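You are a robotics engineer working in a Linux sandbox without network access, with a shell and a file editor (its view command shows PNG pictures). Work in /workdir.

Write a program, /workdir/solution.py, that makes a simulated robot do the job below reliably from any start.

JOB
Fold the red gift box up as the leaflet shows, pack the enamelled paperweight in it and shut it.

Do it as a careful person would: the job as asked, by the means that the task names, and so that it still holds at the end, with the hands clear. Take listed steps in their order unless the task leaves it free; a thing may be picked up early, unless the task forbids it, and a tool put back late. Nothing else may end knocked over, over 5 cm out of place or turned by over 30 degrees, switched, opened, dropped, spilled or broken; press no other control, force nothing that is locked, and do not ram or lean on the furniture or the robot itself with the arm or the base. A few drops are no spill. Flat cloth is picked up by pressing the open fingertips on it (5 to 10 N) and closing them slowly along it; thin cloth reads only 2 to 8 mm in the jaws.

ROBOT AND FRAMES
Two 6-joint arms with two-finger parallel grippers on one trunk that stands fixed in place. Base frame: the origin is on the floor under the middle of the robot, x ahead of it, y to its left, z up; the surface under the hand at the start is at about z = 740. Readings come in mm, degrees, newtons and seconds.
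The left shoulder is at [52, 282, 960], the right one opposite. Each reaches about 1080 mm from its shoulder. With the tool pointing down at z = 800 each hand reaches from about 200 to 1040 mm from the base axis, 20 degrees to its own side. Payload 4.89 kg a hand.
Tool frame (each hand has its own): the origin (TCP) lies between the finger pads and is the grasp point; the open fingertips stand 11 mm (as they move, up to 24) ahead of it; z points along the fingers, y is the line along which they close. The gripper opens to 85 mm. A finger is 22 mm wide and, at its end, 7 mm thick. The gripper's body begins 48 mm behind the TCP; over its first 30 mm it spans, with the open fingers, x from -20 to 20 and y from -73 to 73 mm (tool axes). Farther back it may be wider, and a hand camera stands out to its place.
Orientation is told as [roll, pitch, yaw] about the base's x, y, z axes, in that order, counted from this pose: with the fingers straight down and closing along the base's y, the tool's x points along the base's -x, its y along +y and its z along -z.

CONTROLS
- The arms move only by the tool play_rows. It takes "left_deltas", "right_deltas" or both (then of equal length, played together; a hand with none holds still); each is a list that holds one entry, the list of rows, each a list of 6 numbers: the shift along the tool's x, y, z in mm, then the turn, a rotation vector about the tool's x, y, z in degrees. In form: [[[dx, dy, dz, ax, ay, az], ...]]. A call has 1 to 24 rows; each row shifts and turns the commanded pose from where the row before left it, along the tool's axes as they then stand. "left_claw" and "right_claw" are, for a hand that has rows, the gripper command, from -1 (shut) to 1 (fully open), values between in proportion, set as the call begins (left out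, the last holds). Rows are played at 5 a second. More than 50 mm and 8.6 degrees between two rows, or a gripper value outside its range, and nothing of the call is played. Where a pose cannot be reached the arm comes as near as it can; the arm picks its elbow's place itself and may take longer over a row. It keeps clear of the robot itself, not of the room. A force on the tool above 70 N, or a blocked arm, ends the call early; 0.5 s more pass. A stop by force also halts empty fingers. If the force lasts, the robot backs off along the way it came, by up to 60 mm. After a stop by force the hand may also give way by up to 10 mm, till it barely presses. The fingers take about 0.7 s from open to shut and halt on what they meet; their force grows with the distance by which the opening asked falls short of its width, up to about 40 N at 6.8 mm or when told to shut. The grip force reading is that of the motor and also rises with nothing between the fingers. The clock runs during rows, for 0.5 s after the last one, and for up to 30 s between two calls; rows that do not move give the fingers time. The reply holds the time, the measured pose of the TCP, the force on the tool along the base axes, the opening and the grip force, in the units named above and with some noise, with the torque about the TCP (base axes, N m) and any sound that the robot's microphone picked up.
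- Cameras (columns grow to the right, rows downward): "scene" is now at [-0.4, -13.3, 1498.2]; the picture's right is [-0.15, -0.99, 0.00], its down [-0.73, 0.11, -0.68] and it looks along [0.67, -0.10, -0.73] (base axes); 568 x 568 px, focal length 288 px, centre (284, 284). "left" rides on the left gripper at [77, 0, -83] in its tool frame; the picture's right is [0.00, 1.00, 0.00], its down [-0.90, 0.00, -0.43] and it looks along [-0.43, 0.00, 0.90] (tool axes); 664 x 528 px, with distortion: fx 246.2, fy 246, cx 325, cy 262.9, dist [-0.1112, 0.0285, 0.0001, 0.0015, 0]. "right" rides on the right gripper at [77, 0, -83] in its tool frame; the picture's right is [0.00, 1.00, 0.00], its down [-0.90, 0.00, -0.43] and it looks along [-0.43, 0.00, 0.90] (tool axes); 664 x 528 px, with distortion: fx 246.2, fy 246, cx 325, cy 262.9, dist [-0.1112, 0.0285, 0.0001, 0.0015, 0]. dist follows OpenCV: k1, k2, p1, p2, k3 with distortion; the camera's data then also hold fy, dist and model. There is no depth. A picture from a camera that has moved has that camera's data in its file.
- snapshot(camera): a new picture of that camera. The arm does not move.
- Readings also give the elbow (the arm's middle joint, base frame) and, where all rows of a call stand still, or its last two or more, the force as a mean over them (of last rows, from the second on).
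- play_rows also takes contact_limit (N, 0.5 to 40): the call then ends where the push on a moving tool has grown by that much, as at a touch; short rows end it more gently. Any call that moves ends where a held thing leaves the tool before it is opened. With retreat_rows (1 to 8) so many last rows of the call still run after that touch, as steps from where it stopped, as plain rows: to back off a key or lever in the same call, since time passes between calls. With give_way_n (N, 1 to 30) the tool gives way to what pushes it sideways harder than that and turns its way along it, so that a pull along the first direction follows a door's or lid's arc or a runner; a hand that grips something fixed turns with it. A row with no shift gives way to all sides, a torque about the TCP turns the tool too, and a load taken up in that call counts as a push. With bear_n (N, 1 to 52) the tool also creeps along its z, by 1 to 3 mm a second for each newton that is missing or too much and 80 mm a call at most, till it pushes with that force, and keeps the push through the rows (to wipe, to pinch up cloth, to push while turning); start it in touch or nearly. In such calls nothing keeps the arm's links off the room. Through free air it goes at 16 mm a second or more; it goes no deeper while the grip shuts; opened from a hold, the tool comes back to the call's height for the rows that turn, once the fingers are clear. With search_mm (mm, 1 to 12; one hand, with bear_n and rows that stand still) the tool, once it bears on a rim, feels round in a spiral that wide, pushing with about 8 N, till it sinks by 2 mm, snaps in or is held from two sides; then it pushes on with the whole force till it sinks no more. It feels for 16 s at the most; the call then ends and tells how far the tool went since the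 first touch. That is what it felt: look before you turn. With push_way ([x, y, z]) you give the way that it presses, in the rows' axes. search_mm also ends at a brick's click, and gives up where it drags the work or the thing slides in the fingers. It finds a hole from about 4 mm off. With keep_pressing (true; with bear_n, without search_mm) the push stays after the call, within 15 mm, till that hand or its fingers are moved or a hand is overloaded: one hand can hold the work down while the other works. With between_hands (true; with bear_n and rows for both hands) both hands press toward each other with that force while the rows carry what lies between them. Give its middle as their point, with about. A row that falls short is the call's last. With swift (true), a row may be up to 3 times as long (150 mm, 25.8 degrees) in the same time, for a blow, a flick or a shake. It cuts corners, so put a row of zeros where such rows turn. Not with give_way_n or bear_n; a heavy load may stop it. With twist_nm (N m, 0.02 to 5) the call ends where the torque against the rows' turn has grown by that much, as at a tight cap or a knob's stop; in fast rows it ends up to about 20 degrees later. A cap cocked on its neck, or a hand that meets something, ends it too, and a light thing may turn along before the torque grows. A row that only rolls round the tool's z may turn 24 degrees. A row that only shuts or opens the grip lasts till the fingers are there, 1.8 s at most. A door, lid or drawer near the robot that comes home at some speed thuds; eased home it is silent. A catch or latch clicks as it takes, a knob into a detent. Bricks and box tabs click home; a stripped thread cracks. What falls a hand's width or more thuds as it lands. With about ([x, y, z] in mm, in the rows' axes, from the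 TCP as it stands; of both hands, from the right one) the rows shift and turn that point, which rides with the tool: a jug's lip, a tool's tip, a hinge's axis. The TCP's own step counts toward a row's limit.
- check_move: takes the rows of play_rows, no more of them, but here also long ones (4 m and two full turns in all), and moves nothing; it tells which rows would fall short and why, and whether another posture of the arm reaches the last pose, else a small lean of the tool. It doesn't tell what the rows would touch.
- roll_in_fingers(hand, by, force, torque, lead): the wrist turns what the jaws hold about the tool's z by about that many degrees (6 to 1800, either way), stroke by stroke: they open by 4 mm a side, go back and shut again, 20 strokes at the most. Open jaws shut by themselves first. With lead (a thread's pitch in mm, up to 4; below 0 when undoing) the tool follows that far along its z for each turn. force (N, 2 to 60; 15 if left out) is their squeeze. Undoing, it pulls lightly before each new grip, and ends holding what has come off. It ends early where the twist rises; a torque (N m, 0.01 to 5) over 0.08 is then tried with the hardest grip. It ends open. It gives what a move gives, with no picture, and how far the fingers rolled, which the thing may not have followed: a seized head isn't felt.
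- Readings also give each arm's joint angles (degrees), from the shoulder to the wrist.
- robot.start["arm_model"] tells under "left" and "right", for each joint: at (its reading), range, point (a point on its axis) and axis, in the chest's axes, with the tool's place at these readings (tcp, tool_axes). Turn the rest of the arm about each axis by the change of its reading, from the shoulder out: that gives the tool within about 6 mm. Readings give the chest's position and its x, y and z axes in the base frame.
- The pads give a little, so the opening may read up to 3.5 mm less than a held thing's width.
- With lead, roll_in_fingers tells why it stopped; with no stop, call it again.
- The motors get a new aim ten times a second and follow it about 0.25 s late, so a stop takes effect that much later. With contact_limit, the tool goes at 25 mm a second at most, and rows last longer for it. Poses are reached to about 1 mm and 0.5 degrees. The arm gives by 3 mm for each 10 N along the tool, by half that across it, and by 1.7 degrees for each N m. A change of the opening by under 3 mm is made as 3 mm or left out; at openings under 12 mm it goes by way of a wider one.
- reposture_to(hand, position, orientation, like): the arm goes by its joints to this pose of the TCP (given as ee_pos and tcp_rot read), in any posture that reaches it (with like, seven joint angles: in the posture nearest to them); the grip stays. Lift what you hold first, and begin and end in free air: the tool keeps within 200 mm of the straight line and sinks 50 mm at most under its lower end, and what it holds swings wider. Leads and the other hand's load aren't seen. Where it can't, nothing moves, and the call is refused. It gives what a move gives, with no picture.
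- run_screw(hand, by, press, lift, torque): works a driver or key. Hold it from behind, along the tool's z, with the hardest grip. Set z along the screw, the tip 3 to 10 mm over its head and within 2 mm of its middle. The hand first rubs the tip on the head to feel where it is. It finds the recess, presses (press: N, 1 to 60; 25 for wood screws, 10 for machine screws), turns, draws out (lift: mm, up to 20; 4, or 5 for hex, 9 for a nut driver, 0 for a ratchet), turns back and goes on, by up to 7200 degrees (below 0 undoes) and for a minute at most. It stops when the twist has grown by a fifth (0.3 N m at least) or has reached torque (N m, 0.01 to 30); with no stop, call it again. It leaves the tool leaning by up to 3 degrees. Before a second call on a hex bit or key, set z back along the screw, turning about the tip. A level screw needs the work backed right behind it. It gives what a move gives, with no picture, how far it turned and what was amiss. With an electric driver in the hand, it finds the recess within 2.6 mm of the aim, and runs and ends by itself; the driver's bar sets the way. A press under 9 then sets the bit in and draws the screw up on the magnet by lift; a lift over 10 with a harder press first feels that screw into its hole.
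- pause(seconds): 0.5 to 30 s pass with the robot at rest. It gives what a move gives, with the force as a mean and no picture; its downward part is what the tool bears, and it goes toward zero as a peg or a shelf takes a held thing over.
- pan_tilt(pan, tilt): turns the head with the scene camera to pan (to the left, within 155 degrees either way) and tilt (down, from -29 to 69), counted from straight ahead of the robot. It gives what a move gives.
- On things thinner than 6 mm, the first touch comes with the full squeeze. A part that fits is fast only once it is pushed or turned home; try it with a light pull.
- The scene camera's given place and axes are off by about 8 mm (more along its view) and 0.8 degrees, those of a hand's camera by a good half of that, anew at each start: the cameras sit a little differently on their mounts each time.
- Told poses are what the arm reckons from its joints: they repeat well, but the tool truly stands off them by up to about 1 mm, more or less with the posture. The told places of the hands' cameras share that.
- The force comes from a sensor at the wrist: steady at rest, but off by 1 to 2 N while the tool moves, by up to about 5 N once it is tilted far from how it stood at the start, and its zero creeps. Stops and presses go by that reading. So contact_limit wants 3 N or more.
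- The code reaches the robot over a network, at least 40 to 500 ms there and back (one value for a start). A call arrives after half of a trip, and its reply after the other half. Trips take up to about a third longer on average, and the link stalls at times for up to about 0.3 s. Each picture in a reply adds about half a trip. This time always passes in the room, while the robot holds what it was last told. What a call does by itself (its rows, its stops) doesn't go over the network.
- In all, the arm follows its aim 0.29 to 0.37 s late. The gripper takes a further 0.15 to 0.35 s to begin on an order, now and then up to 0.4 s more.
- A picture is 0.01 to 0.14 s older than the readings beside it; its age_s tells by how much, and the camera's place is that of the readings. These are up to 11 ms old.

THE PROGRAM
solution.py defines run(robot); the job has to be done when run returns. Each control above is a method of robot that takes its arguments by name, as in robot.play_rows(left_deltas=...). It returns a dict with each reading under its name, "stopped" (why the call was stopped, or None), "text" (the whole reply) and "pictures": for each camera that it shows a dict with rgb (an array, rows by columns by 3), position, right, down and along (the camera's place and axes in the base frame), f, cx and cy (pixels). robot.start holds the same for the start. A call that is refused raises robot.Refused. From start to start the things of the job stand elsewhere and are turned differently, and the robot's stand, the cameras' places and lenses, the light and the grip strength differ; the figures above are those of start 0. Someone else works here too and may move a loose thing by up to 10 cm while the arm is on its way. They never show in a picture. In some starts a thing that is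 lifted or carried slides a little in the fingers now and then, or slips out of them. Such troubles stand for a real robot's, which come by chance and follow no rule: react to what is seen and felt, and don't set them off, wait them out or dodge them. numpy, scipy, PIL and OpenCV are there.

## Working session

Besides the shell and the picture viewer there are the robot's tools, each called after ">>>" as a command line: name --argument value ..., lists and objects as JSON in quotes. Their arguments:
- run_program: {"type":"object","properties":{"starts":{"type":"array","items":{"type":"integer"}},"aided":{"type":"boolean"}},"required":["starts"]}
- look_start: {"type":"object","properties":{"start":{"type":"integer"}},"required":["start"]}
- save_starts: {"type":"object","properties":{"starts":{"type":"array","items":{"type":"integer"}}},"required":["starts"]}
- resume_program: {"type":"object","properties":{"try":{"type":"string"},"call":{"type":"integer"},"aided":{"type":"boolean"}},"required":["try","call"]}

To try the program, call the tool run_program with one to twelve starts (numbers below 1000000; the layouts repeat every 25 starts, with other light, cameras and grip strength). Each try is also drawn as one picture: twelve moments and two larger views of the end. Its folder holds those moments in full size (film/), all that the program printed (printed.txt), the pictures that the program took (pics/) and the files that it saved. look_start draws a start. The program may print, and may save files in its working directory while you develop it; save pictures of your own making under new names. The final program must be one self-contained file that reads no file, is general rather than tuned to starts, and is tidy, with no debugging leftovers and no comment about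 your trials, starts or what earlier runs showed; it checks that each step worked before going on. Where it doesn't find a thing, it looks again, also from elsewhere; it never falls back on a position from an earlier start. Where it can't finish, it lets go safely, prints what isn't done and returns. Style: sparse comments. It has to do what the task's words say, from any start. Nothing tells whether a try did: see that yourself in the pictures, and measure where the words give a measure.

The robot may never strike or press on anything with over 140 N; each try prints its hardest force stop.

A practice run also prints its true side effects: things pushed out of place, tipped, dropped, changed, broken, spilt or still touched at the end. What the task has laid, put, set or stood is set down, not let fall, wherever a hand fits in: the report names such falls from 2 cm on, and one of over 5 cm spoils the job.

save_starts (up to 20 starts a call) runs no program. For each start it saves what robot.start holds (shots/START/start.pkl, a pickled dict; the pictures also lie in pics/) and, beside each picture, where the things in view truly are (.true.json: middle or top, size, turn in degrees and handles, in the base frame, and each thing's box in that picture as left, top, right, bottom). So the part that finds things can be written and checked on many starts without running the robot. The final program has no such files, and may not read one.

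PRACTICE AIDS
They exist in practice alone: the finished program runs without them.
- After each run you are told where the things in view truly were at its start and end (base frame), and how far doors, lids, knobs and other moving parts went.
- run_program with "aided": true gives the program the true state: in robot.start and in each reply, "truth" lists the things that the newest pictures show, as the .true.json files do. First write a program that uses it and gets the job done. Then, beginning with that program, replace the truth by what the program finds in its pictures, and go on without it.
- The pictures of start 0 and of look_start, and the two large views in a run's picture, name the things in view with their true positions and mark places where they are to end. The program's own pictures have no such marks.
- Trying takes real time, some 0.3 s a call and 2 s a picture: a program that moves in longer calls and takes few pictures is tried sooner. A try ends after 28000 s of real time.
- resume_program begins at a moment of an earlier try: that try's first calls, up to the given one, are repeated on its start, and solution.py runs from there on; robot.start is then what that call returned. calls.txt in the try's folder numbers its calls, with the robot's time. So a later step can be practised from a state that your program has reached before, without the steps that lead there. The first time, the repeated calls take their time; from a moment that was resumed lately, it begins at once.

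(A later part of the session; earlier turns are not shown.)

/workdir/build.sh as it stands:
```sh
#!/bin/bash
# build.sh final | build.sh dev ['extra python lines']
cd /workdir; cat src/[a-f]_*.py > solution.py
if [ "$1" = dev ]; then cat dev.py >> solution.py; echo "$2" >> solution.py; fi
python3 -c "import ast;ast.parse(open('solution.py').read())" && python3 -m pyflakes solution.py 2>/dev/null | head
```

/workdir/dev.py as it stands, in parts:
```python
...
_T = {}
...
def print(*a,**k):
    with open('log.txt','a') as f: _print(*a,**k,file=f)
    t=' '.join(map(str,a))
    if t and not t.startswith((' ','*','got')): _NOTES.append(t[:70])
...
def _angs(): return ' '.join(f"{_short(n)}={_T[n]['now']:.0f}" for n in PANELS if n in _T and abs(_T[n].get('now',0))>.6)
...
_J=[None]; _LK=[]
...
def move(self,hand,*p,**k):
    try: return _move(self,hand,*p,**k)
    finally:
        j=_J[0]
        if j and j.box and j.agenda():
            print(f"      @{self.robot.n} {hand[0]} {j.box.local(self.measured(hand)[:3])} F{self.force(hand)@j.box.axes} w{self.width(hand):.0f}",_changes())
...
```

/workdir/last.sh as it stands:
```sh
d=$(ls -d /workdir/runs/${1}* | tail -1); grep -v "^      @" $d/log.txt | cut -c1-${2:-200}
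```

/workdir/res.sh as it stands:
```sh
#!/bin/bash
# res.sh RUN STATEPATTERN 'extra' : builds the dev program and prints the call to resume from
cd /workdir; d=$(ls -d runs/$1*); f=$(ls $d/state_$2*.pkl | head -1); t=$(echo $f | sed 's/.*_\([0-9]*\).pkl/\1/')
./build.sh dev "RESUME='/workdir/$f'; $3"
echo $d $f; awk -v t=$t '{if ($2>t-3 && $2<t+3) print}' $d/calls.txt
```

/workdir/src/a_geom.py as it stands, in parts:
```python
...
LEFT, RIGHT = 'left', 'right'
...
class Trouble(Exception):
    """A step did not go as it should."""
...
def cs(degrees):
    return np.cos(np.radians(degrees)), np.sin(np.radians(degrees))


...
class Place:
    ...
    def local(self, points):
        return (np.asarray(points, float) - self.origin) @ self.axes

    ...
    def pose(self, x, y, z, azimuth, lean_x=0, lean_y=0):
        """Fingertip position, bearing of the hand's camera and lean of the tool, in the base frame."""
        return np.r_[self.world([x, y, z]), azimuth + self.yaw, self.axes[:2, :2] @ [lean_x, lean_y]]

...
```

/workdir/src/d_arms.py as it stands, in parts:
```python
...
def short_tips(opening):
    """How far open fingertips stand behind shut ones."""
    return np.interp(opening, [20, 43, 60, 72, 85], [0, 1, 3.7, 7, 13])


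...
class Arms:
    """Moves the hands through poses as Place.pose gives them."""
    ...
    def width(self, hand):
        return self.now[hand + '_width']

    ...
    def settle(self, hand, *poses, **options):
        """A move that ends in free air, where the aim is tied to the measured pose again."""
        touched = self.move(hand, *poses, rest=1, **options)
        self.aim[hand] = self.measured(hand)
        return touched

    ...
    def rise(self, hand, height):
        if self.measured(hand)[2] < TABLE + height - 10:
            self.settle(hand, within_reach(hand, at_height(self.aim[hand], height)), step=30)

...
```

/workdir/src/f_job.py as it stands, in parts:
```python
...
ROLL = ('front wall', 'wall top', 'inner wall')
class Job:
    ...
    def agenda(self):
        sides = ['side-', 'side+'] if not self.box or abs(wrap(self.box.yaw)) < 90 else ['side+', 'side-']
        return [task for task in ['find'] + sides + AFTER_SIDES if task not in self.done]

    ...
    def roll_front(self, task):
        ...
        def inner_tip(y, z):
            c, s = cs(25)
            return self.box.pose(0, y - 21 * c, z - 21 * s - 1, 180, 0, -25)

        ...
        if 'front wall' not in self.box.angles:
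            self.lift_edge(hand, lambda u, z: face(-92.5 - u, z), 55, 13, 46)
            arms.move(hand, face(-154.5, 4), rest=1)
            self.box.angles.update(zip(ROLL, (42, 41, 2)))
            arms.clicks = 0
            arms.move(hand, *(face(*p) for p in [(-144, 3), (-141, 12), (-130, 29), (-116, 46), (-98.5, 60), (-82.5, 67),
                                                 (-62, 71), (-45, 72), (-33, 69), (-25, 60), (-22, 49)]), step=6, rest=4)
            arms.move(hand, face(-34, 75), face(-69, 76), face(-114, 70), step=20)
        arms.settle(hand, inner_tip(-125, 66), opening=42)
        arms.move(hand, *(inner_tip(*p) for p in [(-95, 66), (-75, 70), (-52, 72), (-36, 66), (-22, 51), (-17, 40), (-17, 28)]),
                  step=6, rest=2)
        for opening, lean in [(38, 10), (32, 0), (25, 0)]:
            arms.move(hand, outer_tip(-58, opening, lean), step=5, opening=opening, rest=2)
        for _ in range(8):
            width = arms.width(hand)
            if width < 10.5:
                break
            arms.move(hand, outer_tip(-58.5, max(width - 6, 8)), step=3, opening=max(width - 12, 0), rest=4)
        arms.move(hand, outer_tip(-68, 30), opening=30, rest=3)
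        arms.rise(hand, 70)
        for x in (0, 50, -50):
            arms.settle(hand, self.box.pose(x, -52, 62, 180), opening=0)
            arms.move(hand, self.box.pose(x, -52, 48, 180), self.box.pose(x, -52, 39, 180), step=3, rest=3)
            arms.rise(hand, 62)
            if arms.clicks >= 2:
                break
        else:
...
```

```bash
cd /workdir && for s in 26 29 33; do grep -B24 "^\* front wall" runs/074_start$s/log.txt | sed 's/| true.*//' | cut -c1-120; echo; done
```

```text
      @212 r [  -0.  -158.     1.4] F[-0.2 -0.6  0.8] w0 
      @213 r [  -0.  -157.     0.2] F[-0.5 -2.8  1.1] w0 
      @214 r [  -0.1 -156.9    0.5] F[-0.1 -8.2 -0.1] w0 
      @215 r [  -0.1 -156.8    0.3] F[ -1.  -11.4   1.7] w0 
      @216 r [  -0.  -140.7   37.2] F[-1.  -8.8  3.8] w0 fw=2 wt=34 iw=15
      @217 r [   0.5 -164.7   46.9] F[0.1 0.  0.3] w0 wt=11 iw=-1
      @218 r [   0.2 -165.4    3.4] F[0.  0.  0.4] w0 
      @221 r [ -0.  -32.   49.3] F[-0.7 -0.3  4.6] w0 fw=79 wt=86 iw=10
      @222 r [   0.3 -124.1   68.5] F[0.7 0.2 0.4] w0 fw=41 wt=45 iw=2
      @224 r [   0.2 -143.7   55. ] F[-0.   1.1  0.9] w42 
      @227 r [ -0.  -35.4  20.5] F[-1.   0.2  7.6] w43 fw=91 wt=98 iw=13 s-=91
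      @228 r [  0.  -37.5  14. ] F[-0.6  0.5  5.6] w38 iw=32
      @229 r [  0.4 -40.   11. ] F[-0.9  0.9  4.9] w32 iw=44
      @230 r [  0.3 -43.9   9.9] F[0.8 2.1 2.5] w24 iw=57 fe+=90 fe-=90
      @231 r [  0.1 -46.6  10.9] F[0.8 3.4 4.2] w20 fw=88 wt=85 iw=78
      @232 r [  0.2 -49.7  11.5] F[1.5 1.5 4.5] w13 wt=71 iw=102
      @233 r [  0.2 -51.7  11.6] F[2.9 5.2 3.4] w9 iw=109
      @234 r [  0.6 -51.9   9.3] F[ 0.2 -0.6  0.8] w30 wt=78 iw=101
      @235 r [ -0.7 -52.5  70.3] F[-0.2  0.1  0. ] w30 
      @236 r [  0.6 -52.3  62. ] F[ 0.9 -0.9  0.4] w0 
   heard: click, click [521]
      @237 r [  0.1 -50.7  45.7] F[-4.5 -1.2 15.4] w0 fw=90 wt=82 iw=97
      @238 r [ -0.6 -51.2  62. ] F[ 0.8  0.1 -0.4] w0 
      @239 r [ -0.1 -51.  130. ] F[0.3 0.7 0.3] w0 
* front wall [421.9-524] box[683.  49.]-0 est fw=90 

      @213 r [   1.1 -158.9    0.7] F[ 1.5 -5.5  0.5] w0 
      @214 r [   1.  -158.8    0.8] F[  0.7 -10.7   1.3] w0 
      @215 r [   1.1 -158.4    0.8] F[  0.7 -13.4   1.7] w0 
      @216 r [   1.6 -142.9   37.7] F[-0.8 -9.6  3.8] w0 fw=3 wt=31 iw=15
      @217 r [   0.7 -165.8   48. ] F[0.3 0.2 0. ] w0 fw=0 wt=9 iw=-1
      @218 r [   0.5 -165.2    4.6] F[0.7 0.2 0.6] w0 
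      @221 r [  0.7 -32.6  50.9] F[ 1.8 -1.   3. ] w0 fw=79 wt=85 iw=10
      @222 r [   0.9 -125.2   70.7] F[ 0.4  0.6 -0.2] w0 fw=40 wt=43 iw=2
      @224 r [   0.5 -144.4   56.1] F[-0.8  1.6  0.1] w42 
      @227 r [  0.6 -36.5  21.2] F[-0.2 -2.1  6.3] w44 fw=91 wt=98 iw=12 s+=90 fe+=92 s-=90
      @228 r [  0.3 -38.1  13.8] F[1.4 0.9 4.8] w39 iw=31
      @229 r [  0.2 -41.2  10.7] F[ 1.6 -1.3  4.8] w33 iw=44
      @230 r [  0.2 -44.6   9.9] F[2.7 0.2 2.7] w26 iw=54 fe+=90
      @231 r [ -0.3 -47.2  10.3] F[ 2.5 -0.1  3. ] w22 fw=88 wt=93 iw=67 fe-=90
      @232 r [ -0.2 -48.5  10.8] F[3.9 4.3 2.4] w20 wt=86 iw=77
      @233 r [ -0.2 -51.1  11.3] F[-0.4 -0.5  6.6] w14 wt=73 iw=99 s+=89 s-=88
      @234 r [ -0.1 -53.6  11.2] F[-0.2  0.7  5.4] w9 iw=109
      @235 r [ -0.9 -52.7   8.7] F[-0.  -0.3  0.1] w30 wt=77 iw=102
      @236 r [ -0.8 -52.6  70.5] F[ 0.4 -0.2 -0.6] w30 
      @237 r [  0.6 -51.6  61.4] F[0.5 0.1 1. ] w0 
   heard: click, click [426]
      @238 r [  0.2 -51.1  46.1] F[-4.7 -1.  14.6] w0 fw=90 wt=82 iw=97
      @239 r [  0.1 -52.1  62.3] F[ 1.1 -1.  -0.4] w0 
      @240 r [  0.7 -52.5 130. ] F[ 0.7  0.1 -0.2] w0 
* front wall [341.8-428] box[694.  39.]1 est fw=90 

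      @235 r [  -0.1 -158.6    0.9] F[ 1.1 -5.2  0.1] w0 
      @236 r [  -0.  -158.5    0.4] F[ -0.3 -10.8   0.6] w0 
      @237 r [   0.2 -157.9    0.5] F[ -0.5 -13.1   0.3] w0 
      @238 r [   0.5 -142.8   37.9] F[-0.2 -9.4  3.1] w0 fw=4 wt=30 iw=15
      @239 r [   0.1 -164.8   47.6] F[ 0.   0.  -0.3] w0 fw=0 wt=9 iw=-1
      @240 r [  -0.2 -165.2    3.7] F[0.3 0.  0.2] w0 
      @243 r [  0.4 -32.   49.3] F[ 1.6 -0.7  3.3] w0 fw=78 wt=87 iw=10
      @244 r [   0.2 -124.    68.9] F[ 0.  -0.1 -0.4] w0 fw=40 wt=45 iw=2
      @246 r [  -0.1 -143.    54.9] F[ 0.6  0.1 -0.1] w43 
      @249 r [  0.8 -35.8  20.9] F[-0.  -2.3  5.5] w43 fw=91 wt=98 iw=12 s+=91 fe+=95 s-=91
   STOP stopped in row 4 (right hand): the held thing left the tool; the commanded pose is now the measured one
      @251 r [  0.3 -38.9  12.5] F[1.2 0.9 4.3] w38 iw=34 fe+=93
      @252 r [  0.2 -41.7   9.4] F[-0.9  1.6  4. ] w31 iw=47
      @253 r [  0.5 -44.6   8.8] F[-0.1  3.1  1.9] w26 iw=57 fe+=91 fe-=91
      @254 r [  0.4 -47.6   9.3] F[-0.3  2.   3.2] w20 fw=88 wt=85 iw=78 s+=89 s-=89
      @255 r [  0.4 -50.3   9.4] F[-0.9  2.2  3.6] w14 wt=72 iw=100
      @256 r [  0.4 -53.    9.6] F[-0.1  5.4  1.9] w9 iw=109
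      @257 r [  0.1 -53.7   7.6] F[ 0.3 -0.7 -0.2] w30 wt=78 iw=100
      @258 r [ -0.  -53.7  69.5] F[ 0.2 -0.2 -0.5] w30 
      @259 r [ -0.1 -51.2  62. ] F[-0.3  0.1  0.1] w0 
   heard: click, click [518]
      @260 r [  0.3 -51.5  46.2] F[-3.7 -1.1 14.5] w0 wt=82 iw=97
      @261 r [ -0.1 -52.2  61.9] F[ 0.4 -0.6 -0.5] w0 
      @262 r [ -0.2 -52.3 129.7] F[ 0.2 -0.5 -0.7] w0 
* front wall [425.6-521] box[698.  58.]-4 est fw=90 
```

```bash
cd /workdir && python3 - <<'EOF'
import glob,re
for f in sorted(glob.glob('runs/0[5-7]*/log.txt')):
    L=open(f).read().splitlines()
    for i,l in enumerate(L):
        if l.startswith('* front wall'):
            seg=[x for x in L[max(0,i-22):i]]
            ws=[(m.group(1)) for x in seg if (m:=re.search(r'\] w(\d+)',x))]
            s=' '.join(ws); m=re.search(r'((?:\d+ ){4})30 30 (.*)',s)
            if m: print(f[5:16],m.group(1),'presses',(len(m.group(2).split())-1)/3,sum(x.count('click') for x in seg),end=' | ')
EOF
```

```text
051_start1/ 20 18 14 9  presses 1.0 2 | 051_start17 22 19 13 9  presses 1.0 2 | 051_start2/ 21 18 16 9  presses 1.0 2 | 051_start5/ 31 24 18 10  presses 1.0 2 | 051_start6/ 25 19 14 9  presses 1.0 2 | 053_start10 31 26 18 9  presses 1.0 2 | 053_start13 33 25 20 9  presses 1.0 2 | 053_start14 33 25 18 9  presses 1.0 2 | 053_start15 26 19 11 9  presses 1.0 2 | 053_start17 22 20 16 9  presses 1.0 2 | 053_start9/ 20 18 17 16  presses 1.0 2 | 055_start0/ 26 20 10 9  presses 1.0 2 | 055_start17 21 19 14 9  presses 1.0 2 | 055_start3/ 20 19 16 9  presses 1.0 2 | 055_start4/ 25 20 13 9  presses 1.0 2 | 055_start7/ 26 20 17 10  presses 1.0 2 | 055_start8/ 21 17 15 10  presses 1.0 2 | 070_start11 22 17 16 9  presses 1.0 2 | 070_start16 31 24 16 9  presses 1.0 2 | 070_start18 32 25 16 9  presses 1.0 2 | 070_start19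 20 18 16 9  presses 1.0 2 | 070_start20 22 18 12 10  presses 1.0 2 | 071_start12 31 24 19 10  presses 1.0 2 | 071_start21 19 17 11 9  presses 1.0 2 | 071_start22 19 17 11 9  presses 1.0 2 | 071_start23 18 17 13 9  presses 1.0 2 | 071_start24 25 20 15 9  presses 1.0 2 | 071_start3/ 22 19 12 9  presses 1.0 2 | 074_start25 25 19 11 9  presses 1.0 2 | 074_start26 24 20 13 9  presses 1.0 2 | 074_start27 31 24 14 9  presses 1.0 2 | 074_start28 25 20 16 9  presses 1.0 2 | 074_start29 22 20 14 9  presses 1.0 2 | 074_start30 23 20 15 9  presses 1.0 2 | 074_start31 33 24 18 9  presses 1.0 2 | 074_start32 26 20 11 9  presses 1.0 2 | 074_start33 26 20 14 9  presses 1.0 2 | 074_start34 26 19 11 9  presses 1.0 2 | 074_start35 32 26 18 9  presses 1.0 2 | 074_start36 20 19 14 9  presses 1.0 2 | 075_start48 26 21 16 9  presses 1.0 2 | 
```

```bash
cd /workdir && cat >> tmp/p_fw.py <<'EOF'
_p1=_probe
def _probe(robot):
    _p1(robot); job=self=_J[0]; arms=job.arms; hand=RIGHT
    def outer_tip(y, opening, lean=0):
        c, s = cs(lean)
        return self.box.pose(0, y + opening / 2 * c, 9 + opening / 2 * s - short_tips(opening), 180, 0, -lean)
    def rep():
        robot.snapshot(camera='right'); print('  ',_angs(), job.box.local(_T['inner wall']['centre']))
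    arms.settle(hand,self.box.pose(20,-20,30,180),opening=0); rep()
    arms.rise(hand,62)
    for x in (50,-50):
        arms.settle(hand, self.box.pose(x, -52, 62, 180), opening=0)
        arms.move(hand, self.box.pose(x, -52, 48, 180), self.box.pose(x, -52, 39, 180), step=3, rest=3)
        arms.rise(hand, 62)
    rep()
    arms.settle(hand,self.box.pose(0,-53,62,180),opening=30)
    arms.move(hand,outer_tip(-68,30),step=8,rest=1)
    arms.move(hand, outer_tip(-58.5, 8), step=3, opening=0, rest=6)
    rep()
    arms.move(hand, outer_tip(-68, 30), opening=30, rest=3)
    arms.rise(hand, 70)
    for x in (0,):
        arms.settle(hand, self.box.pose(x, -52, 62, 180), opening=0)
        arms.move(hand, self.box.pose(x, -52, 48, 180), self.box.pose(x, -52, 39, 180), step=3, rest=3)
        arms.rise(hand, 62)
    rep()
_run=_probe
EOF
./build.sh dev "RESUME='/workdir/runs/075_start37/state_front_wall_802.pkl'; exec(open('/workdir/tmp/p_fw.py').read())"
```

```text
(no output)
```

>>> resume_program --try "075_start37" --call 390 --aided true

```text
start 37: the program ran to its end; ended at 876 s after 26 calls; force stops 1, the hardest at 70 N; side effects: gift is still touched; picture: runs/078_start37/film.png
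truly, at the start (base frame, mm): red gift box middle [392.0, 5.0, 741.0], turned 17.0 degrees; enamelled paperweight middle [424.0, -205.0, 751.0], turned -6.0 degrees; red gift box inside top [392.0, 6.0, 743.0], turned 17.0 degrees; box leaflet middle [702.0, 27.0, 873.0], turned -109.0 degrees; red gift box right back ear middle [477.0, 113.0, 741.0], turned to 0.0 degrees (shut 90.0, open 0.0); red gift box right side middle [500.0, 39.0, 741.0], turned to 0.0 degrees (shut 90.0, open 0.0); red gift box right lid wing middle [444.0, 182.0, 741.0], turned to 0.0 degrees (shut 90.0, open 0.0); red gift box right front ear middle [524.0, -38.0, 741.0], turned to -0.0 degrees (shut 90.0, open 0.0); red gift box back wall middle [369.0, 80.0, 741.0], turned to -0.0 degrees (shut 90.0, open 0.0); red gift box lid middle [347.0, 149.0, 741.0], turned to -0.0 degrees (shut 90.0, open 0.0); red gift box front wall middle [416.0, -70.0, 741.0], turned to -0.0 degrees (shut 90.0, open 0.0); red gift box lid flap middle [327.0, 215.0, 741.0], turned to 0.0 degrees (shut 90.0, open 0.0); red gift box wall top middle [423.0, -94.0, 741.0], turned to -0.0 degrees (shut 90.0, open 0.0); red gift box inner wall middle [430.0, -117.0, 741.0], turned to -0.0 degrees (shut 90.0, open 0.0); red gift box left back ear middle [261.0, 45.0, 741.0], turned to 0.0 degrees (shut 90.0, open 0.0); red gift box left lid wing middle [249.0, 121.0, 741.0], turned to 0.0 degrees (shut 90.0, open 0.0)
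truly, at the end (base frame, mm): red gift box middle [516.0, 262.0, 741.0], turned 0.0 degrees; red gift box inside top [516.0, 264.0, 743.0], turned 0.0 degrees; red gift box back wall middle [517.0, 340.0, 742.0], turned to 0.2 degrees (shut 90.0, open 0.0); red gift box wall top middle [516.0, 208.0, 785.0], turned to 83.1 degrees (shut 90.0, open 0.0); red gift box left back ear middle [450.0, 315.0, 763.0], turned to 92.5 degrees (shut 90.0, open 0.0); red gift box right back ear middle [584.0, 313.0, 763.0], turned to 92.4 degrees (shut 90.0, open 0.0); red gift box inner wall middle [516.0, 212.0, 764.0], turned to 95.9 degrees (shut 90.0, open 0.0); red gift box front wall middle [516.0, 205.0, 763.0], turned to 89.3 degrees (shut 90.0, open 0.0); red gift box right front ear middle [581.0, 208.0, 764.0], turned to 89.5 degrees (shut 90.0, open 0.0); red gift box right side middle [608.0, 261.0, 763.0], turned to 88.7 degrees (shut 90.0, open 0.0); red gift box left side middle [425.0, 263.0, 763.0], turned to 89.8 degrees (shut 90.0, open 0.0); red gift box lid middle [518.0, 413.0, 742.0], turned to -0.2 degrees (shut 90.0, open 0.0); red gift box left front ear middle [451.0, 209.0, 763.0], turned to 89.5 degrees (shut 90.0, open 0.0); red gift box left lid wing middle [415.0, 416.0, 742.0], turned to 0.4 degrees (shut 90.0, open 0.0); red gift box right lid wing middle [620.0, 415.0, 742.0], turned to 0.4 degrees (shut 90.0, open 0.0); red gift box lid flap middle [518.0, 482.0, 742.0], turned to 0.1 degrees (shut 90.0, open 0.0)
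truly, parts that move: red gift box right back ear turns from 90 (shut) to 0 (open) degrees: 0 at the start, 0 to 92.5 on the way, 92.4 at the end; red gift box right side turns from 90 (shut) to 0 (open) degrees: 0 at the start, 0 to 88.7 on the way, 88.7 at the end; red gift box right lid wing turns from 90 (shut) to 0 (open) degrees: 0 at the start, 0 to 0.4 on the way, 0.4 at the end; red gift box right front ear turns from 90 (shut) to 0 (open) degrees: -0 at the start, -0 to 92.5 on the way, 89.5 at the end; red gift box back wall turns from 90 (shut) to 0 (open) degrees: -0 at the start, -0 to 0.5 on the way, 0.2 at the end; red gift box lid turns from 90 (shut) to 0 (open) degrees: -0 at the start, -0.5 to -0 on the way, -0.2 at the end; red gift box front wall turns from 90 (shut) to 0 (open) degrees: -0 at the start, -0 to 90.7 on the way, 89.3 at the end; red gift box lid flap turns from 90 (shut) to 0 (open) degrees: 0 at the start, 0 to 0.1 on the way, 0.1 at the end
e "<string>", line 41, in _probe
  File "solution.py", line 644, in settle
    touched = self.move(hand, *poses, rest=1, **options)
  File "solution.py", line 1640, in move
    try: return _move(self,hand,*p,**k)
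                ~~~~~^^^^^^^^^^^^^^^^^^
  File "solution.py", line 639, in move
    raise Trouble(stopped)
<run_path>.Trouble: stopped in row 3 (left hand): the force on the tool passed its limit at 70 N (the readings are from after the stop); the commanded pose is now the measured one

Traceback (most recent call last):
  File "solution.py", line 1672, in
fw=89 wt=83 iw=96 s+=89 fe+=90 be+=92 s-=90 fe-=90 be-=92
```

```bash
cd /workdir && cat runs/078_start37/log.txt | cut -c1-140
```

```text
      @3 r [   0.3 -143.9   56.6] F[-0.5 -0.9  0.1] w42 fw=52 wt=57 iw=41 s+=88 fe+=92 be+=92 s-=90 fe-=92 be-=92 pw[ 424. -206.  751.]
      @4 r [  -0.2 -114.5   56.6] F[-0.1 -1.2  0.3] w42 
      @5 r [ -0.1 -89.1  56. ] F[-0.4 -1.   0.1] w42 
      @6 r [  0.2 -79.1  50. ] F[-0.4 -1.5  0. ] w42 
      @7 r [  0.3 -75.6  42.4] F[-0.5 -1.2  1.3] w43 wt=62 iw=43
      @8 r [  0.  -65.7  40.7] F[-0.1 -1.5  1. ] w42 fw=61 wt=64
      @9 r [  0.2 -51.8  39.4] F[-0.3 -2.9  0.4] w43 fw=65 iw=45
      @10 r [  0.3 -41.1  34.4] F[-0.3 -4.5  1.8] w43 fw=81 wt=62
      @11 r [  0.8 -40.1  18.3] F[  0.6 -12.2   2.8] w35 fw=91 wt=74 iw=56
   STOP stopped in row 4 (right hand): the held thing left the tool; the commanded pose is now the measured one
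      @13 r [  0.3 -39.   11.3] F[1.4 1.2 0.4] w38 fw=86 wt=79 iw=58 fe+=89
      @14 r [ -0.1 -42.4   8.7] F[ 2.3 -0.1  1. ] w32 wt=80 iw=67 fe-=90
      @15 r [ -0.4 -45.5   8.7] F[-1.1 -0.   1.3] w25 fw=89 wt=84 iw=73
      @16 r [  0.2 -49.1   9.8] F[ 1.2 -2.6  2.2] w18 wt=79 iw=88
      @17 r [ -0.1 -52.2  10.4] F[0.6 0.2 3.7] w10 wt=70 iw=108
      @18 r [ -0.3 -53.3   8.7] F[ 0.7 -0.1  1.1] w30 wt=78 iw=100
      @19 r [  0.1 -53.3  69.8] F[ 0.3 -0.1  0.8] w30 
      @20 r [ -0.3 -52.4  62.7] F[ 0.  -0.4  1.1] w0 
   heard: click, click [868]
      @21 r [  0.4 -50.6  46.2] F[-3.1 -1.  15. ] w0 wt=83 iw=96
      @22 r [  0.  -51.8  62.1] F[0.1 0.1 0.2] w0 
      @23 r [ 20.5 -19.6  29.8] F[-0.1 -0.4  0.9] w0 
   fw=89 wt=83 iw=96 s+=89 fe+=90 be+=92 s-=90 fe-=90 be-=92 [  0.9 -49.6  24. ]
      @25 r [ 19.3 -26.1  41.7] F[  1.5  -2.6 -41.8] w0 
   STOP stopped in row 3 (left hand): the force on the tool passed its limit at 70 N (the readings are from after the 
      @26 r [ 34.1 -28.7  63.9] F[-0.2 -0.   1.6] w0 
Traceback (most recent call last):
  File "solution.py", line 1672, in run
    try: _run(_Robot(robot))
         ~~~~^^^^^^^^^^^^^^^
  File "<string>", line 41, in _probe
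  File "solution.py", line 644, in settle
    touched = self.move(hand, *poses, rest=1, **options)
  File "solution.py", line 1640, in move
    try: return _move(self,hand,*p,**k)
                ~~~~~^^^^^^^^^^^^^^^^^^
  File "solution.py", line 639, in move
    raise Trouble(stopped)
<run_path>.Trouble: stopped in row 3 (left hand): the force on the tool passed its limit at 70 N (the readings are from after the stop); the
```

```bash
cd /workdir && python3 - <<'EOF'
import sys; sys.path.insert(0,'tmp'); from ed import *
sub(F,"""        arms.settle(hand, inner_tip(-125, 66), opening=42)
        arms.move(hand, *(inner_tip(*p) for p in [(-95, 66), (-75, 70), (-52, 72), (-36, 66), (-22, 51), (-17, 40), (-17, 28)]),
                  step=6, rest=2)
""","""        if self.box.angles['inner wall'] < 20:
            over = [(-75, 70), (-52, 72), (-36, 66), (-22, 51), (-17, 40)]
        else:
            over = [(-70, 66), (-60, 60), (-56, 52), (-46, 50), (-32, 49), (-21, 44)]
        arms.settle(hand, inner_tip(-125, 66), opening=42)
        arms.move(hand, *(inner_tip(*p) for p in [(-95, 66), *over, (-17, 28)]), step=6, rest=2)
        self.box.angles.update(zip(ROLL, (52, 57, 41)))
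""")
sub(F,"""            width = arms.width(hand)
            if width < 10.5:
                break
            arms.move(hand, outer_tip(-58.5, max(width - 6, 8)), step=3, opening=max(width - 12, 0), rest=4)
""","""            width = arms.width(hand)
            arms.move(hand, outer_tip(-58.5, max(width - 6, 8)), step=3, opening=max(width - 12, 0), rest=4)
            if width < 14:
                break
""")
EOF
cat > tmp/fault2.py <<'EOF'
import random as _r, inspect as _i
_mv=Arms.move; _F={}
def move2(self,hand,*p,**k):
    j=_J[0]; r=_mv(self,hand,*p,**k)
    if j and j.box and j.agenda() and j.agenda()[0]=='front wall':
        st=[f.function for f in _i.stack(0)]
        if 'roll_front' in st and not {'take_station','lift_edge','see_cover'}&set(st):
            _F['n']=_F.get('n',0)+1
            if _F['n'] in AT:
                f=[f for f in _i.stack(1) if f.function=='roll_front'][0]
                raise Trouble(f'FAULT {_F["n"]} '+f.code_context[0].strip()[:60])
    return r
Arms.move=move2
EOF
ls runs/074_start26/state_front_wall*; ./res.sh 074_start26 front_wall "STOP_AFTER='front wall'; AT=[2,4,10]; exec(open('/workdir/tmp/fault2.py').read())"
```

```text
runs/074_start26/state_front_wall_422.pkl
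runs/074_start26 runs/074_start26/state_front_wall_422.pkl
188 419.4 s play_rows
189 419.8 s check_move
190 421.9 s play_rows
191 422.2 s snapshot
192 423.1 s check_move
```

>>> resume_program --try "074_start26" --call 191 --aided true

```text
start 26: the program ran to its end; ended at 689 s after 138 calls; force stops 0; side effects: gift is still touched; picture: runs/079_start26/film.png
truly, at the start (base frame, mm): red gift box middle [696.0, 65.0, 741.0], turned 149.0 degrees; enamelled paperweight middle [751.0, -250.0, 751.0], turned -161.0 degrees; red gift box inside top [695.0, 63.0, 743.0], turned 149.0 degrees; red gift box lid flap middle [582.0, -123.0, 741.0], turned to 0.0 degrees (shut 90.0, open 0.0); red gift box right front ear middle [641.0, 192.0, 741.0], turned to -0.0 degrees (shut 90.0, open 0.0); red gift box lid middle [618.0, -64.0, 741.0], turned to -0.0 degrees (shut 90.0, open 0.0); red gift box right side middle [599.0, 124.0, 741.0], turned to 0.0 degrees (shut 90.0, open 0.0); red gift box right lid wing middle [529.0, -14.0, 741.0], turned to 0.0 degrees (shut 90.0, open 0.0); red gift box left lid wing middle [704.0, -120.0, 741.0], turned to 0.0 degrees (shut 90.0, open 0.0); red gift box right back ear middle [559.0, 57.0, 741.0], turned to 0.0 degrees (shut 90.0, open 0.0); red gift box back wall middle [655.0, -2.0, 741.0], turned to -0.0 degrees (shut 90.0, open 0.0); red gift box front wall middle [737.0, 132.0, 741.0], turned to -0.0 degrees (shut 90.0, open 0.0); red gift box wall top middle [749.0, 153.0, 741.0], turned to -0.0 degrees (shut 90.0, open 0.0); red gift box inner wall middle [762.0, 174.0, 741.0], turned to -0.0 degrees (shut 90.0, open 0.0); red gift box left back ear middle [752.0, -60.0, 741.0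], turned to 0.0 degrees (shut 90.0, open 0.0)
truly, at the end (base frame, mm): red gift box middle [684.0, 53.0, 741.0], turned 0.0 degrees; enamelled paperweight middle [751.0, -250.0, 751.0], turned -161.0 degrees; red gift box inside top [684.0, 54.0, 743.0], turned 0.0 degrees; red gift box back wall middle [685.0, 131.0, 741.0], turned to 0.5 degrees (shut 90.0, open 0.0); red gift box left back ear middle [617.0, 106.0, 763.0], turned to 91.2 degrees (shut 90.0, open 0.0); red gift box right back ear middle [752.0, 105.0, 763.0], turned to 90.6 degrees (shut 90.0, open 0.0); red gift box inner wall middle [684.0, 3.0, 764.0], turned to 97.7 degrees (shut 90.0, open 0.0); red gift box wall top middle [684.0, -1.0, 785.0], turned to 81.2 degrees (shut 90.0, open 0.0); red gift box front wall middle [684.0, -4.0, 763.0], turned to 89.4 degrees (shut 90.0, open 0.0); red gift box left side middle [592.0, 53.0, 763.0], turned to 88.6 degrees (shut 90.0, open 0.0); red gift box right side middle [776.0, 52.0, 763.0], turned to 88.7 degrees (shut 90.0, open 0.0); red gift box left front ear middle [619.0, -1.0, 764.0], turned to 89.5 degrees (shut 90.0, open 0.0); red gift box right front ear middle [749.0, -1.0, 764.0], turned to 89.5 degrees (shut 90.0, open 0.0); red gift box lid middle [685.0, 204.0, 742.0], turned to -0.5 degrees (shut 90.0, open 0.0); red gift box left lid wing middle [582.0, 207.0, 742.0], turned to 0.4 degrees (shut 90.0, open 0.0); red gift box right lid wing middle [787.0, 206.0, 742.0], turned to 0.3 degrees (shut 90.0, open 0.0)
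truly, parts that move: red gift box lid flap turns from 90 (shut) to 0 (open) degrees: 0 at the start, 0 to 0.1 on the way, 0.1 at the end; red gift box right front ear turns from 90 (shut) to 0 (open) degrees: -0 at the start, -36.5 to 157.7 on the way, 89.5 at the end; red gift box lid turns from 90 (shut) to 0 (open) degrees: -0 at the start, -0.7 to 0.2 on the way, -0.5 at the end; red gift box right side turns from 90 (shut) to 0 (open) degrees: 0 at the start, 0 to 148.4 on the way, 88.7 at the end; red gift box right lid wing turns from 90 (shut) to 0 (open) degrees: 0 at the start, 0 to 0.4 on the way, 0.3 at the end; red gift box left lid wing turns from 90 (shut) to 0 (open) degrees: 0 at the start, 0 to 0.5 on the way, 0.4 at the end; red gift box right back ear turns from 90 (shut) to 0 (open) degrees: 0 at the start, -36.4 to 155.6 on the way, 90.6 at the end; red gift box back wall turns from 90 (shut) to 0 (open) degrees: -0 at the start, -0.2 to 1.6 on the way, 0.5 at the end
front wall: FAULT 2 arms.move(hand, *(face(*p) for p in [(-144, 3), (- | front wall: FAULT 4 arms.move(hand, *(inner_tip(*p) for p in [(-95, 66 | front wall: FAULT 10 arms.move(hand, outer_tip(-58.5, max(width - 6, 8
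fw=89 wt=81 iw=98 s+=89 fe+=90 be+=91 s-=89 fe-=90 be-=91
```

```bash
cd /workdir && grep -v "@[0-9]* l " runs/079_start26/log.txt | cut -c1-140 | tail -75
```

```text
      @2 r [  -2.5 -125.5  112.7] F[0.3 1.  0.9] w0 s+=89 fe+=92 be+=91 s-=86 fe-=92 be-=92 pw[ 751. -250.  751.]
      @3 r [  -1.7 -125.7  130. ] F[0.4 0.9 1.6] w0 
      @5 r [-251.8 -245.6  151.2] F[0.8 0.5 0.9] w0 
      @15 r [  -0.3 -165.9  129.9] F[-0.2 -0.4 -0.1] w0 
      @17 r [   0.7 -164.8   59.9] F[-0.2 -0.3  1. ] w0 
      @18 r [   1.  -164.     5.1] F[-0.6  0.1  1. ] w0 
      @19 r [   0.2 -165.4   -0.1] F[-1.5  0.3  5.8] w0 
      @20 r [  -0.2 -161.4    0. ] F[ 0.  -1.2  0.8] w0 
      @21 r [  -0.1 -159.6    1.2] F[ 0.1 -0.8  0.5] w0 
      @22 r [  -0.2 -157.1    0.9] F[ 0.4 -0.5 -0.1] w0 
      @23 r [   0.1 -156.9    0.6] F[ 1.2 -4.6  0. ] w0 
      @24 r [   0.1 -156.8    0.7] F[ -0.9 -10.7   1.6] w0 
      @25 r [   0.1 -156.8    0.7] F[ -0.8 -10.3   1.6] w0 
      @26 r [   0.2 -156.8    0.7] F[ -1.4 -13.3   2.1] w0 
      @27 r [   0.5 -141.2   37.3] F[-1.  -9.3  3.8] w0 fw=2 wt=31 iw=15
      @28 r [  -0.1 -165.7   46.9] F[ 0.2 -0.7  0. ] w0 fw=0 wt=10 iw=-1
      @29 r [  -0.3 -166.4    3.1] F[-0.   0.3  1. ] w0 
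      @32 r [  0.5 -33.6  48.2] F[-0.1 -1.1  4.5] w0 fw=75 wt=91 iw=10 s-=88
* front wall [422.2-487] box[683.  49.]-0 est fw=42 | true fw=75 wt=91 iw=10 s+=89 fe+=92 be+=91 s-=88 fe-=93 be-=92
     l8:147/0.99 d1 err[-0.1 -0.1]-0.3 ; r16:102/0.94 d2 err[ 0.8 -1.5]-0.3
front wall: FAULT 2 arms.move(hand, *(face(*p) for p in [(-144, 3), (-141, 12), 
      @33 r [  0.6 -33.6 128.4] F[ 0.1  0.2 -0.3] w0 fw=38 wt=47 iw=1 s-=86
      @37 r [-252.3 -419.4  288.6] F[ 0.2 -0.8  0.3] w0 
   survey [682.  50.] 0 err[-0.2 -1.6]-0.3
      @54 r [   0.1 -165.3  131.3] F[-0.6 -0.1  0.2] w0 
      @57 r [   0.7 -144.4   56.2] F[0.5 0.7 2.1] w42 
      @60 r [  1.2 -37.   21.4] F[ 0.3 -5.4 10.3] w44 fw=91 wt=96 iw=14 s+=91 fe+=96 s-=91 fe-=96
* front wall [505.5-540] box[683.  52.]-0 est fw=42 | true fw=91 wt=96 iw=14 s+=91 fe+=96 be+=91 s-=91 fe-=96 be-=91
     l47:91/0.98 d2 err[0.  0.2]-0.5 ; r55:10/0.56 d0 err[-0.6  0.4]-0.4
front wall: FAULT 4 arms.move(hand, *(inner_tip(*p) for p in [(-95, 66), *over, 
   STOP stopped in row 2 (right hand): the held thing left the tool; the commanded pose is now the measured one
      @62 r [  0.1 -57.2  63.7] F[0.9 0.6 2.7] w42 fw=70 wt=64 iw=3 s+=89 fe+=92 s-=86 fe-=92
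      @63 r [ -0.4 -57.  130. ] F[0.2 1.4 1.3] w42 fw=49 wt=51 iw=1
      @67 r [-249.8 -422.2  290. ] F[0.7 0.1 0.5] w42 
   survey [683.  50.] 0 err[-0.1 -1.5]-0.3
      @84 r [  -1.2 -163.3  131.7] F[-0.3 -0.1  0.8] w0 
      @87 r [  -0.3 -144.5   55.9] F[-1.   0.6  1.6] w42 
      @90 r [  0.9 -37.2  22.2] F[ 0.6 -5.1 10.2] w43 fw=91 wt=97 iw=12 s-=91 fe-=94
   STOP stopped in row 4 (right hand): the held thing left the tool; the commanded pose is now the measured one
      @92 r [  0.6 -39.1  14.3] F[0.9 0.7 6.6] w38 iw=31 fe-=92
      @93 r [  0.8 -42.8  11.3] F[ 0.2 -0.1  5. ] w32 wt=99 iw=45
      @94 r [  0.7 -45.7  10.6] F[1.8 1.3 3.3] w26 iw=55 fe+=90 fe-=90
      @95 r [  0.7 -48.5  10.9] F[ 2.2 -0.7  3.8] w20 fw=88 wt=88 iw=74 s-=89
* front wall [561.8-607] box[683.  52.]-0 est fw=52 | true fw=88 wt=88 iw=74 s+=89 fe+=90 be+=91 s-=89 fe-=90 be-=91
     l77:90/0.95 d2 err[-0.1  0.2]-0.5 ; r85:4/0.20 d0 err[-0.5  0.2]-0.4
front wall: FAULT 10 arms.move(hand, outer_tip(-58.5, max(width - 6, 8)), step=3,
   STOP stopped in row 4 (right hand): the held thing left the tool; the commanded pose is now the measured one
      @98 r [ -0.  -48.9 129.9] F[ 0.9 -0.4 -0.6] w13 fw=52 wt=58 iw=43 bw=2 fe+=92 s-=86
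      @102 r [-250.8 -422.1  290.6] F[ 0.3  0.2 -0.2] w13 
   survey [683.  51.] -1 err[-0.4 -1.7]-0.4
      @119 r [  -0.9 -165.4  131.1] F[ 0.3 -0.3  0.5] w0 
      @122 r [   0.8 -144.5   55.8] F[-0.1  1.9  1.8] w42 
      @125 r [ -0.3 -37.1  20.3] F[-0.3 -4.5  6.9] w43 fw=90 wt=66 iw=50 fe-=94
      @126 r [ -0.3 -39.7  12.4] F[ 0.9 -2.7  3.3] w38 fw=88 wt=77 iw=58 fe-=91
      @127 r [ -0.1 -42.    9.7] F[ 1.4 -3.6  3. ] w33 iw=68 fe+=90
      @128 r [  0.  -46.4  10.2] F[ 1.  -4.1  2.9] w24 wt=81 iw=76 s-=88
      @129 r [ -0.1 -49.9  10.2] F[ 0.5 -4.7  4.3] w17 wt=77 iw=91
      @130 r [  0.  -53.5  10.2] F[-0.5 -5.   5.3] w9 fw=90 wt=71 iw=109
      @131 r [ -0.  -53.5  10.2] F[-0.3 -0.6  3.6] w9 
      @132 r [ -0.1 -52.7   8.7] F[0.8 0.4 0.4] w30 wt=77 iw=102
      @133 r [ -0.1 -53.   70.7] F[ 1.1  0.  -0.8] w30 
      @134 r [  0.2 -51.5  61.2] F[ 0.5 -0.1  0.6] w0 
   heard: click, click [684]
      @135 r [  0.5 -51.6  46.1] F[-1.9 -1.2 12.9] w0 wt=81 iw=98
      @136 r [  0.3 -52.1  62.6] F[-0.   0.3 -0.5] w0 
      @137 r [  0.6 -52.7 130. ] F[-0.   0.3 -1.3] w0 
* front wall [627.4-688] box[684.  52.]-0 est fw=90 | true fw=89 wt=81 iw=98 s+=89 fe+=90 be+=91 s-=89 fe-=90 be-=91
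     l112:88/0.96 d2 err[-0.3 -0. ]-0.5 ; r120:7/0.47 d0 err[-0.7 -0. ]-0.6 ; r138:91/0.97 d2 err[-0.1 -1. ]-0.3
```

```bash
cd /workdir && ./last.sh 075_start48 170 | sed 's/| true.*//' | tail -25; cat runs/075_start48/printed.txt | tail -5 | cut -c1-400
```

```text
flap: FAULT 2 self.pinch(hand, on_flap(bend), name)
   survey [683.  49.] -1 err[ 0.3 -0.7]0.2
* flap [1136.0-1195] box[684.  51.]-2 est bw=34 l=2 fl=57 
     r594:114/0.95 d2 err[ 0.1 -1.4]-0.2 bw-1 l+3 ; l603:100/0.94 d5 err[-1.3  2.9]-0.4 bw-2 l+2 ; l606:50/0.96 d3 err[-0.4  0.6]-0.2 bw-2 l+2 ; l620:50/0.96 d1 err[-1.  
   weight right upright 0 [ 693. -196.] (array([10.8, 29.2]), -6)
   weight right upright 0 [ 683. -225.] (array([ 0.6, -0.1]), 0)
   weight right upright 0 [ 683. -225.] (array([ 0.6, -0.1]), 1)
   weight right upright 0 [ 683. -224.] (array([0.9, 0.9]), 1)
   weight right upright 0 [ 592. -262.] (array([-1.4, -1.4]), 1)
   weight right upright 0 [ 594. -261.] (array([ 1.2, -0.2]), 1)
   weight right upright 0 [ 594. -260.] (array([0.6, 1.1]), 1)
   weight right upright 0 [ 594. -260.] (array([0.6, 1.1]), 1)
   weight right upright 0 [678. -90.] (array([ 0.2, -0.4]), 1)
   weight right upright 0 [678. -90.] (array([ 0.2, -0.4]), 1)
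   weight right upright 0 [679. -90.] (array([ 1.2, -0.5]), 1)
   weight right upright 0 [679. -90.] (array([ 1.2, -0.5]), 1)
   weight right upright 0 [684.  53.] (array([1.1, 2.1]), 0)
* pack [1194.6-1289] box[683.  50.]-1 est  
     r625:155/0.98 d2 err[-0.1  0.9]0.5 bw+5 l-7 ; r661:141/0.96 d0 err[0.  0.9]0.4 bw+5 l-7 ; r682:159/0.98 d1 err[0.4 0.5]0.6 bw+6 l-7
* shut [1289.2-1328] box[683.  51.]-1 est bw=35 l=3 
     r685:115/0.93 d2 err[-0.   0.1]0.0 bw+3 l-5 ; l694:147/0.96 d2 err[0.3 1.5]0.3 bw-2 l+2
shut: FAULT 6 if self.box.angles['back wall'] + self.box.angles['lid'] > 1
   survey [683.  42.] -2 err[ 0.2 -0.8]0.3
* shut [1347.0-1428] box[684.  42.]-2 est bw=85 l=92 
     r720:115/0.96 d2 err[-0.4 -0. ]-0.4 bw-3 l+4 ; l729:100/0.99 d1 err[-0.1  0.2]-0.2 bw-3 l+4 ; r756:76/0.90 d3 err[ 0.9 -0.8]0.7 bw-42 l-62
side-: FAULT 3 self.arms.move(hand, *map(against, np.arange(over, 64,  | side+: FAULT 3 self.arms.move(hand, *map(against, np.arange(over, 64,  | front ear+: FAULT 2 self.arms.descend(hand, at(142, 66)) | front ear-: FAULT 2 self.arms.descend(hand, at(142, 66)) | back ear+: FAULT 2 self.arms.descend(hand, at(142, 66)) | back ear-: FAULT 1 self.arms.descend(hand, at(142, 66)) | back wall: FAULT 2 s
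fw=89 wt=82 iw=97 bw=87 l=91 fl=88 s+=89 fe+=90 be+=89 w+=93 s-=90 fe-=90 be-=89 w-=97
```

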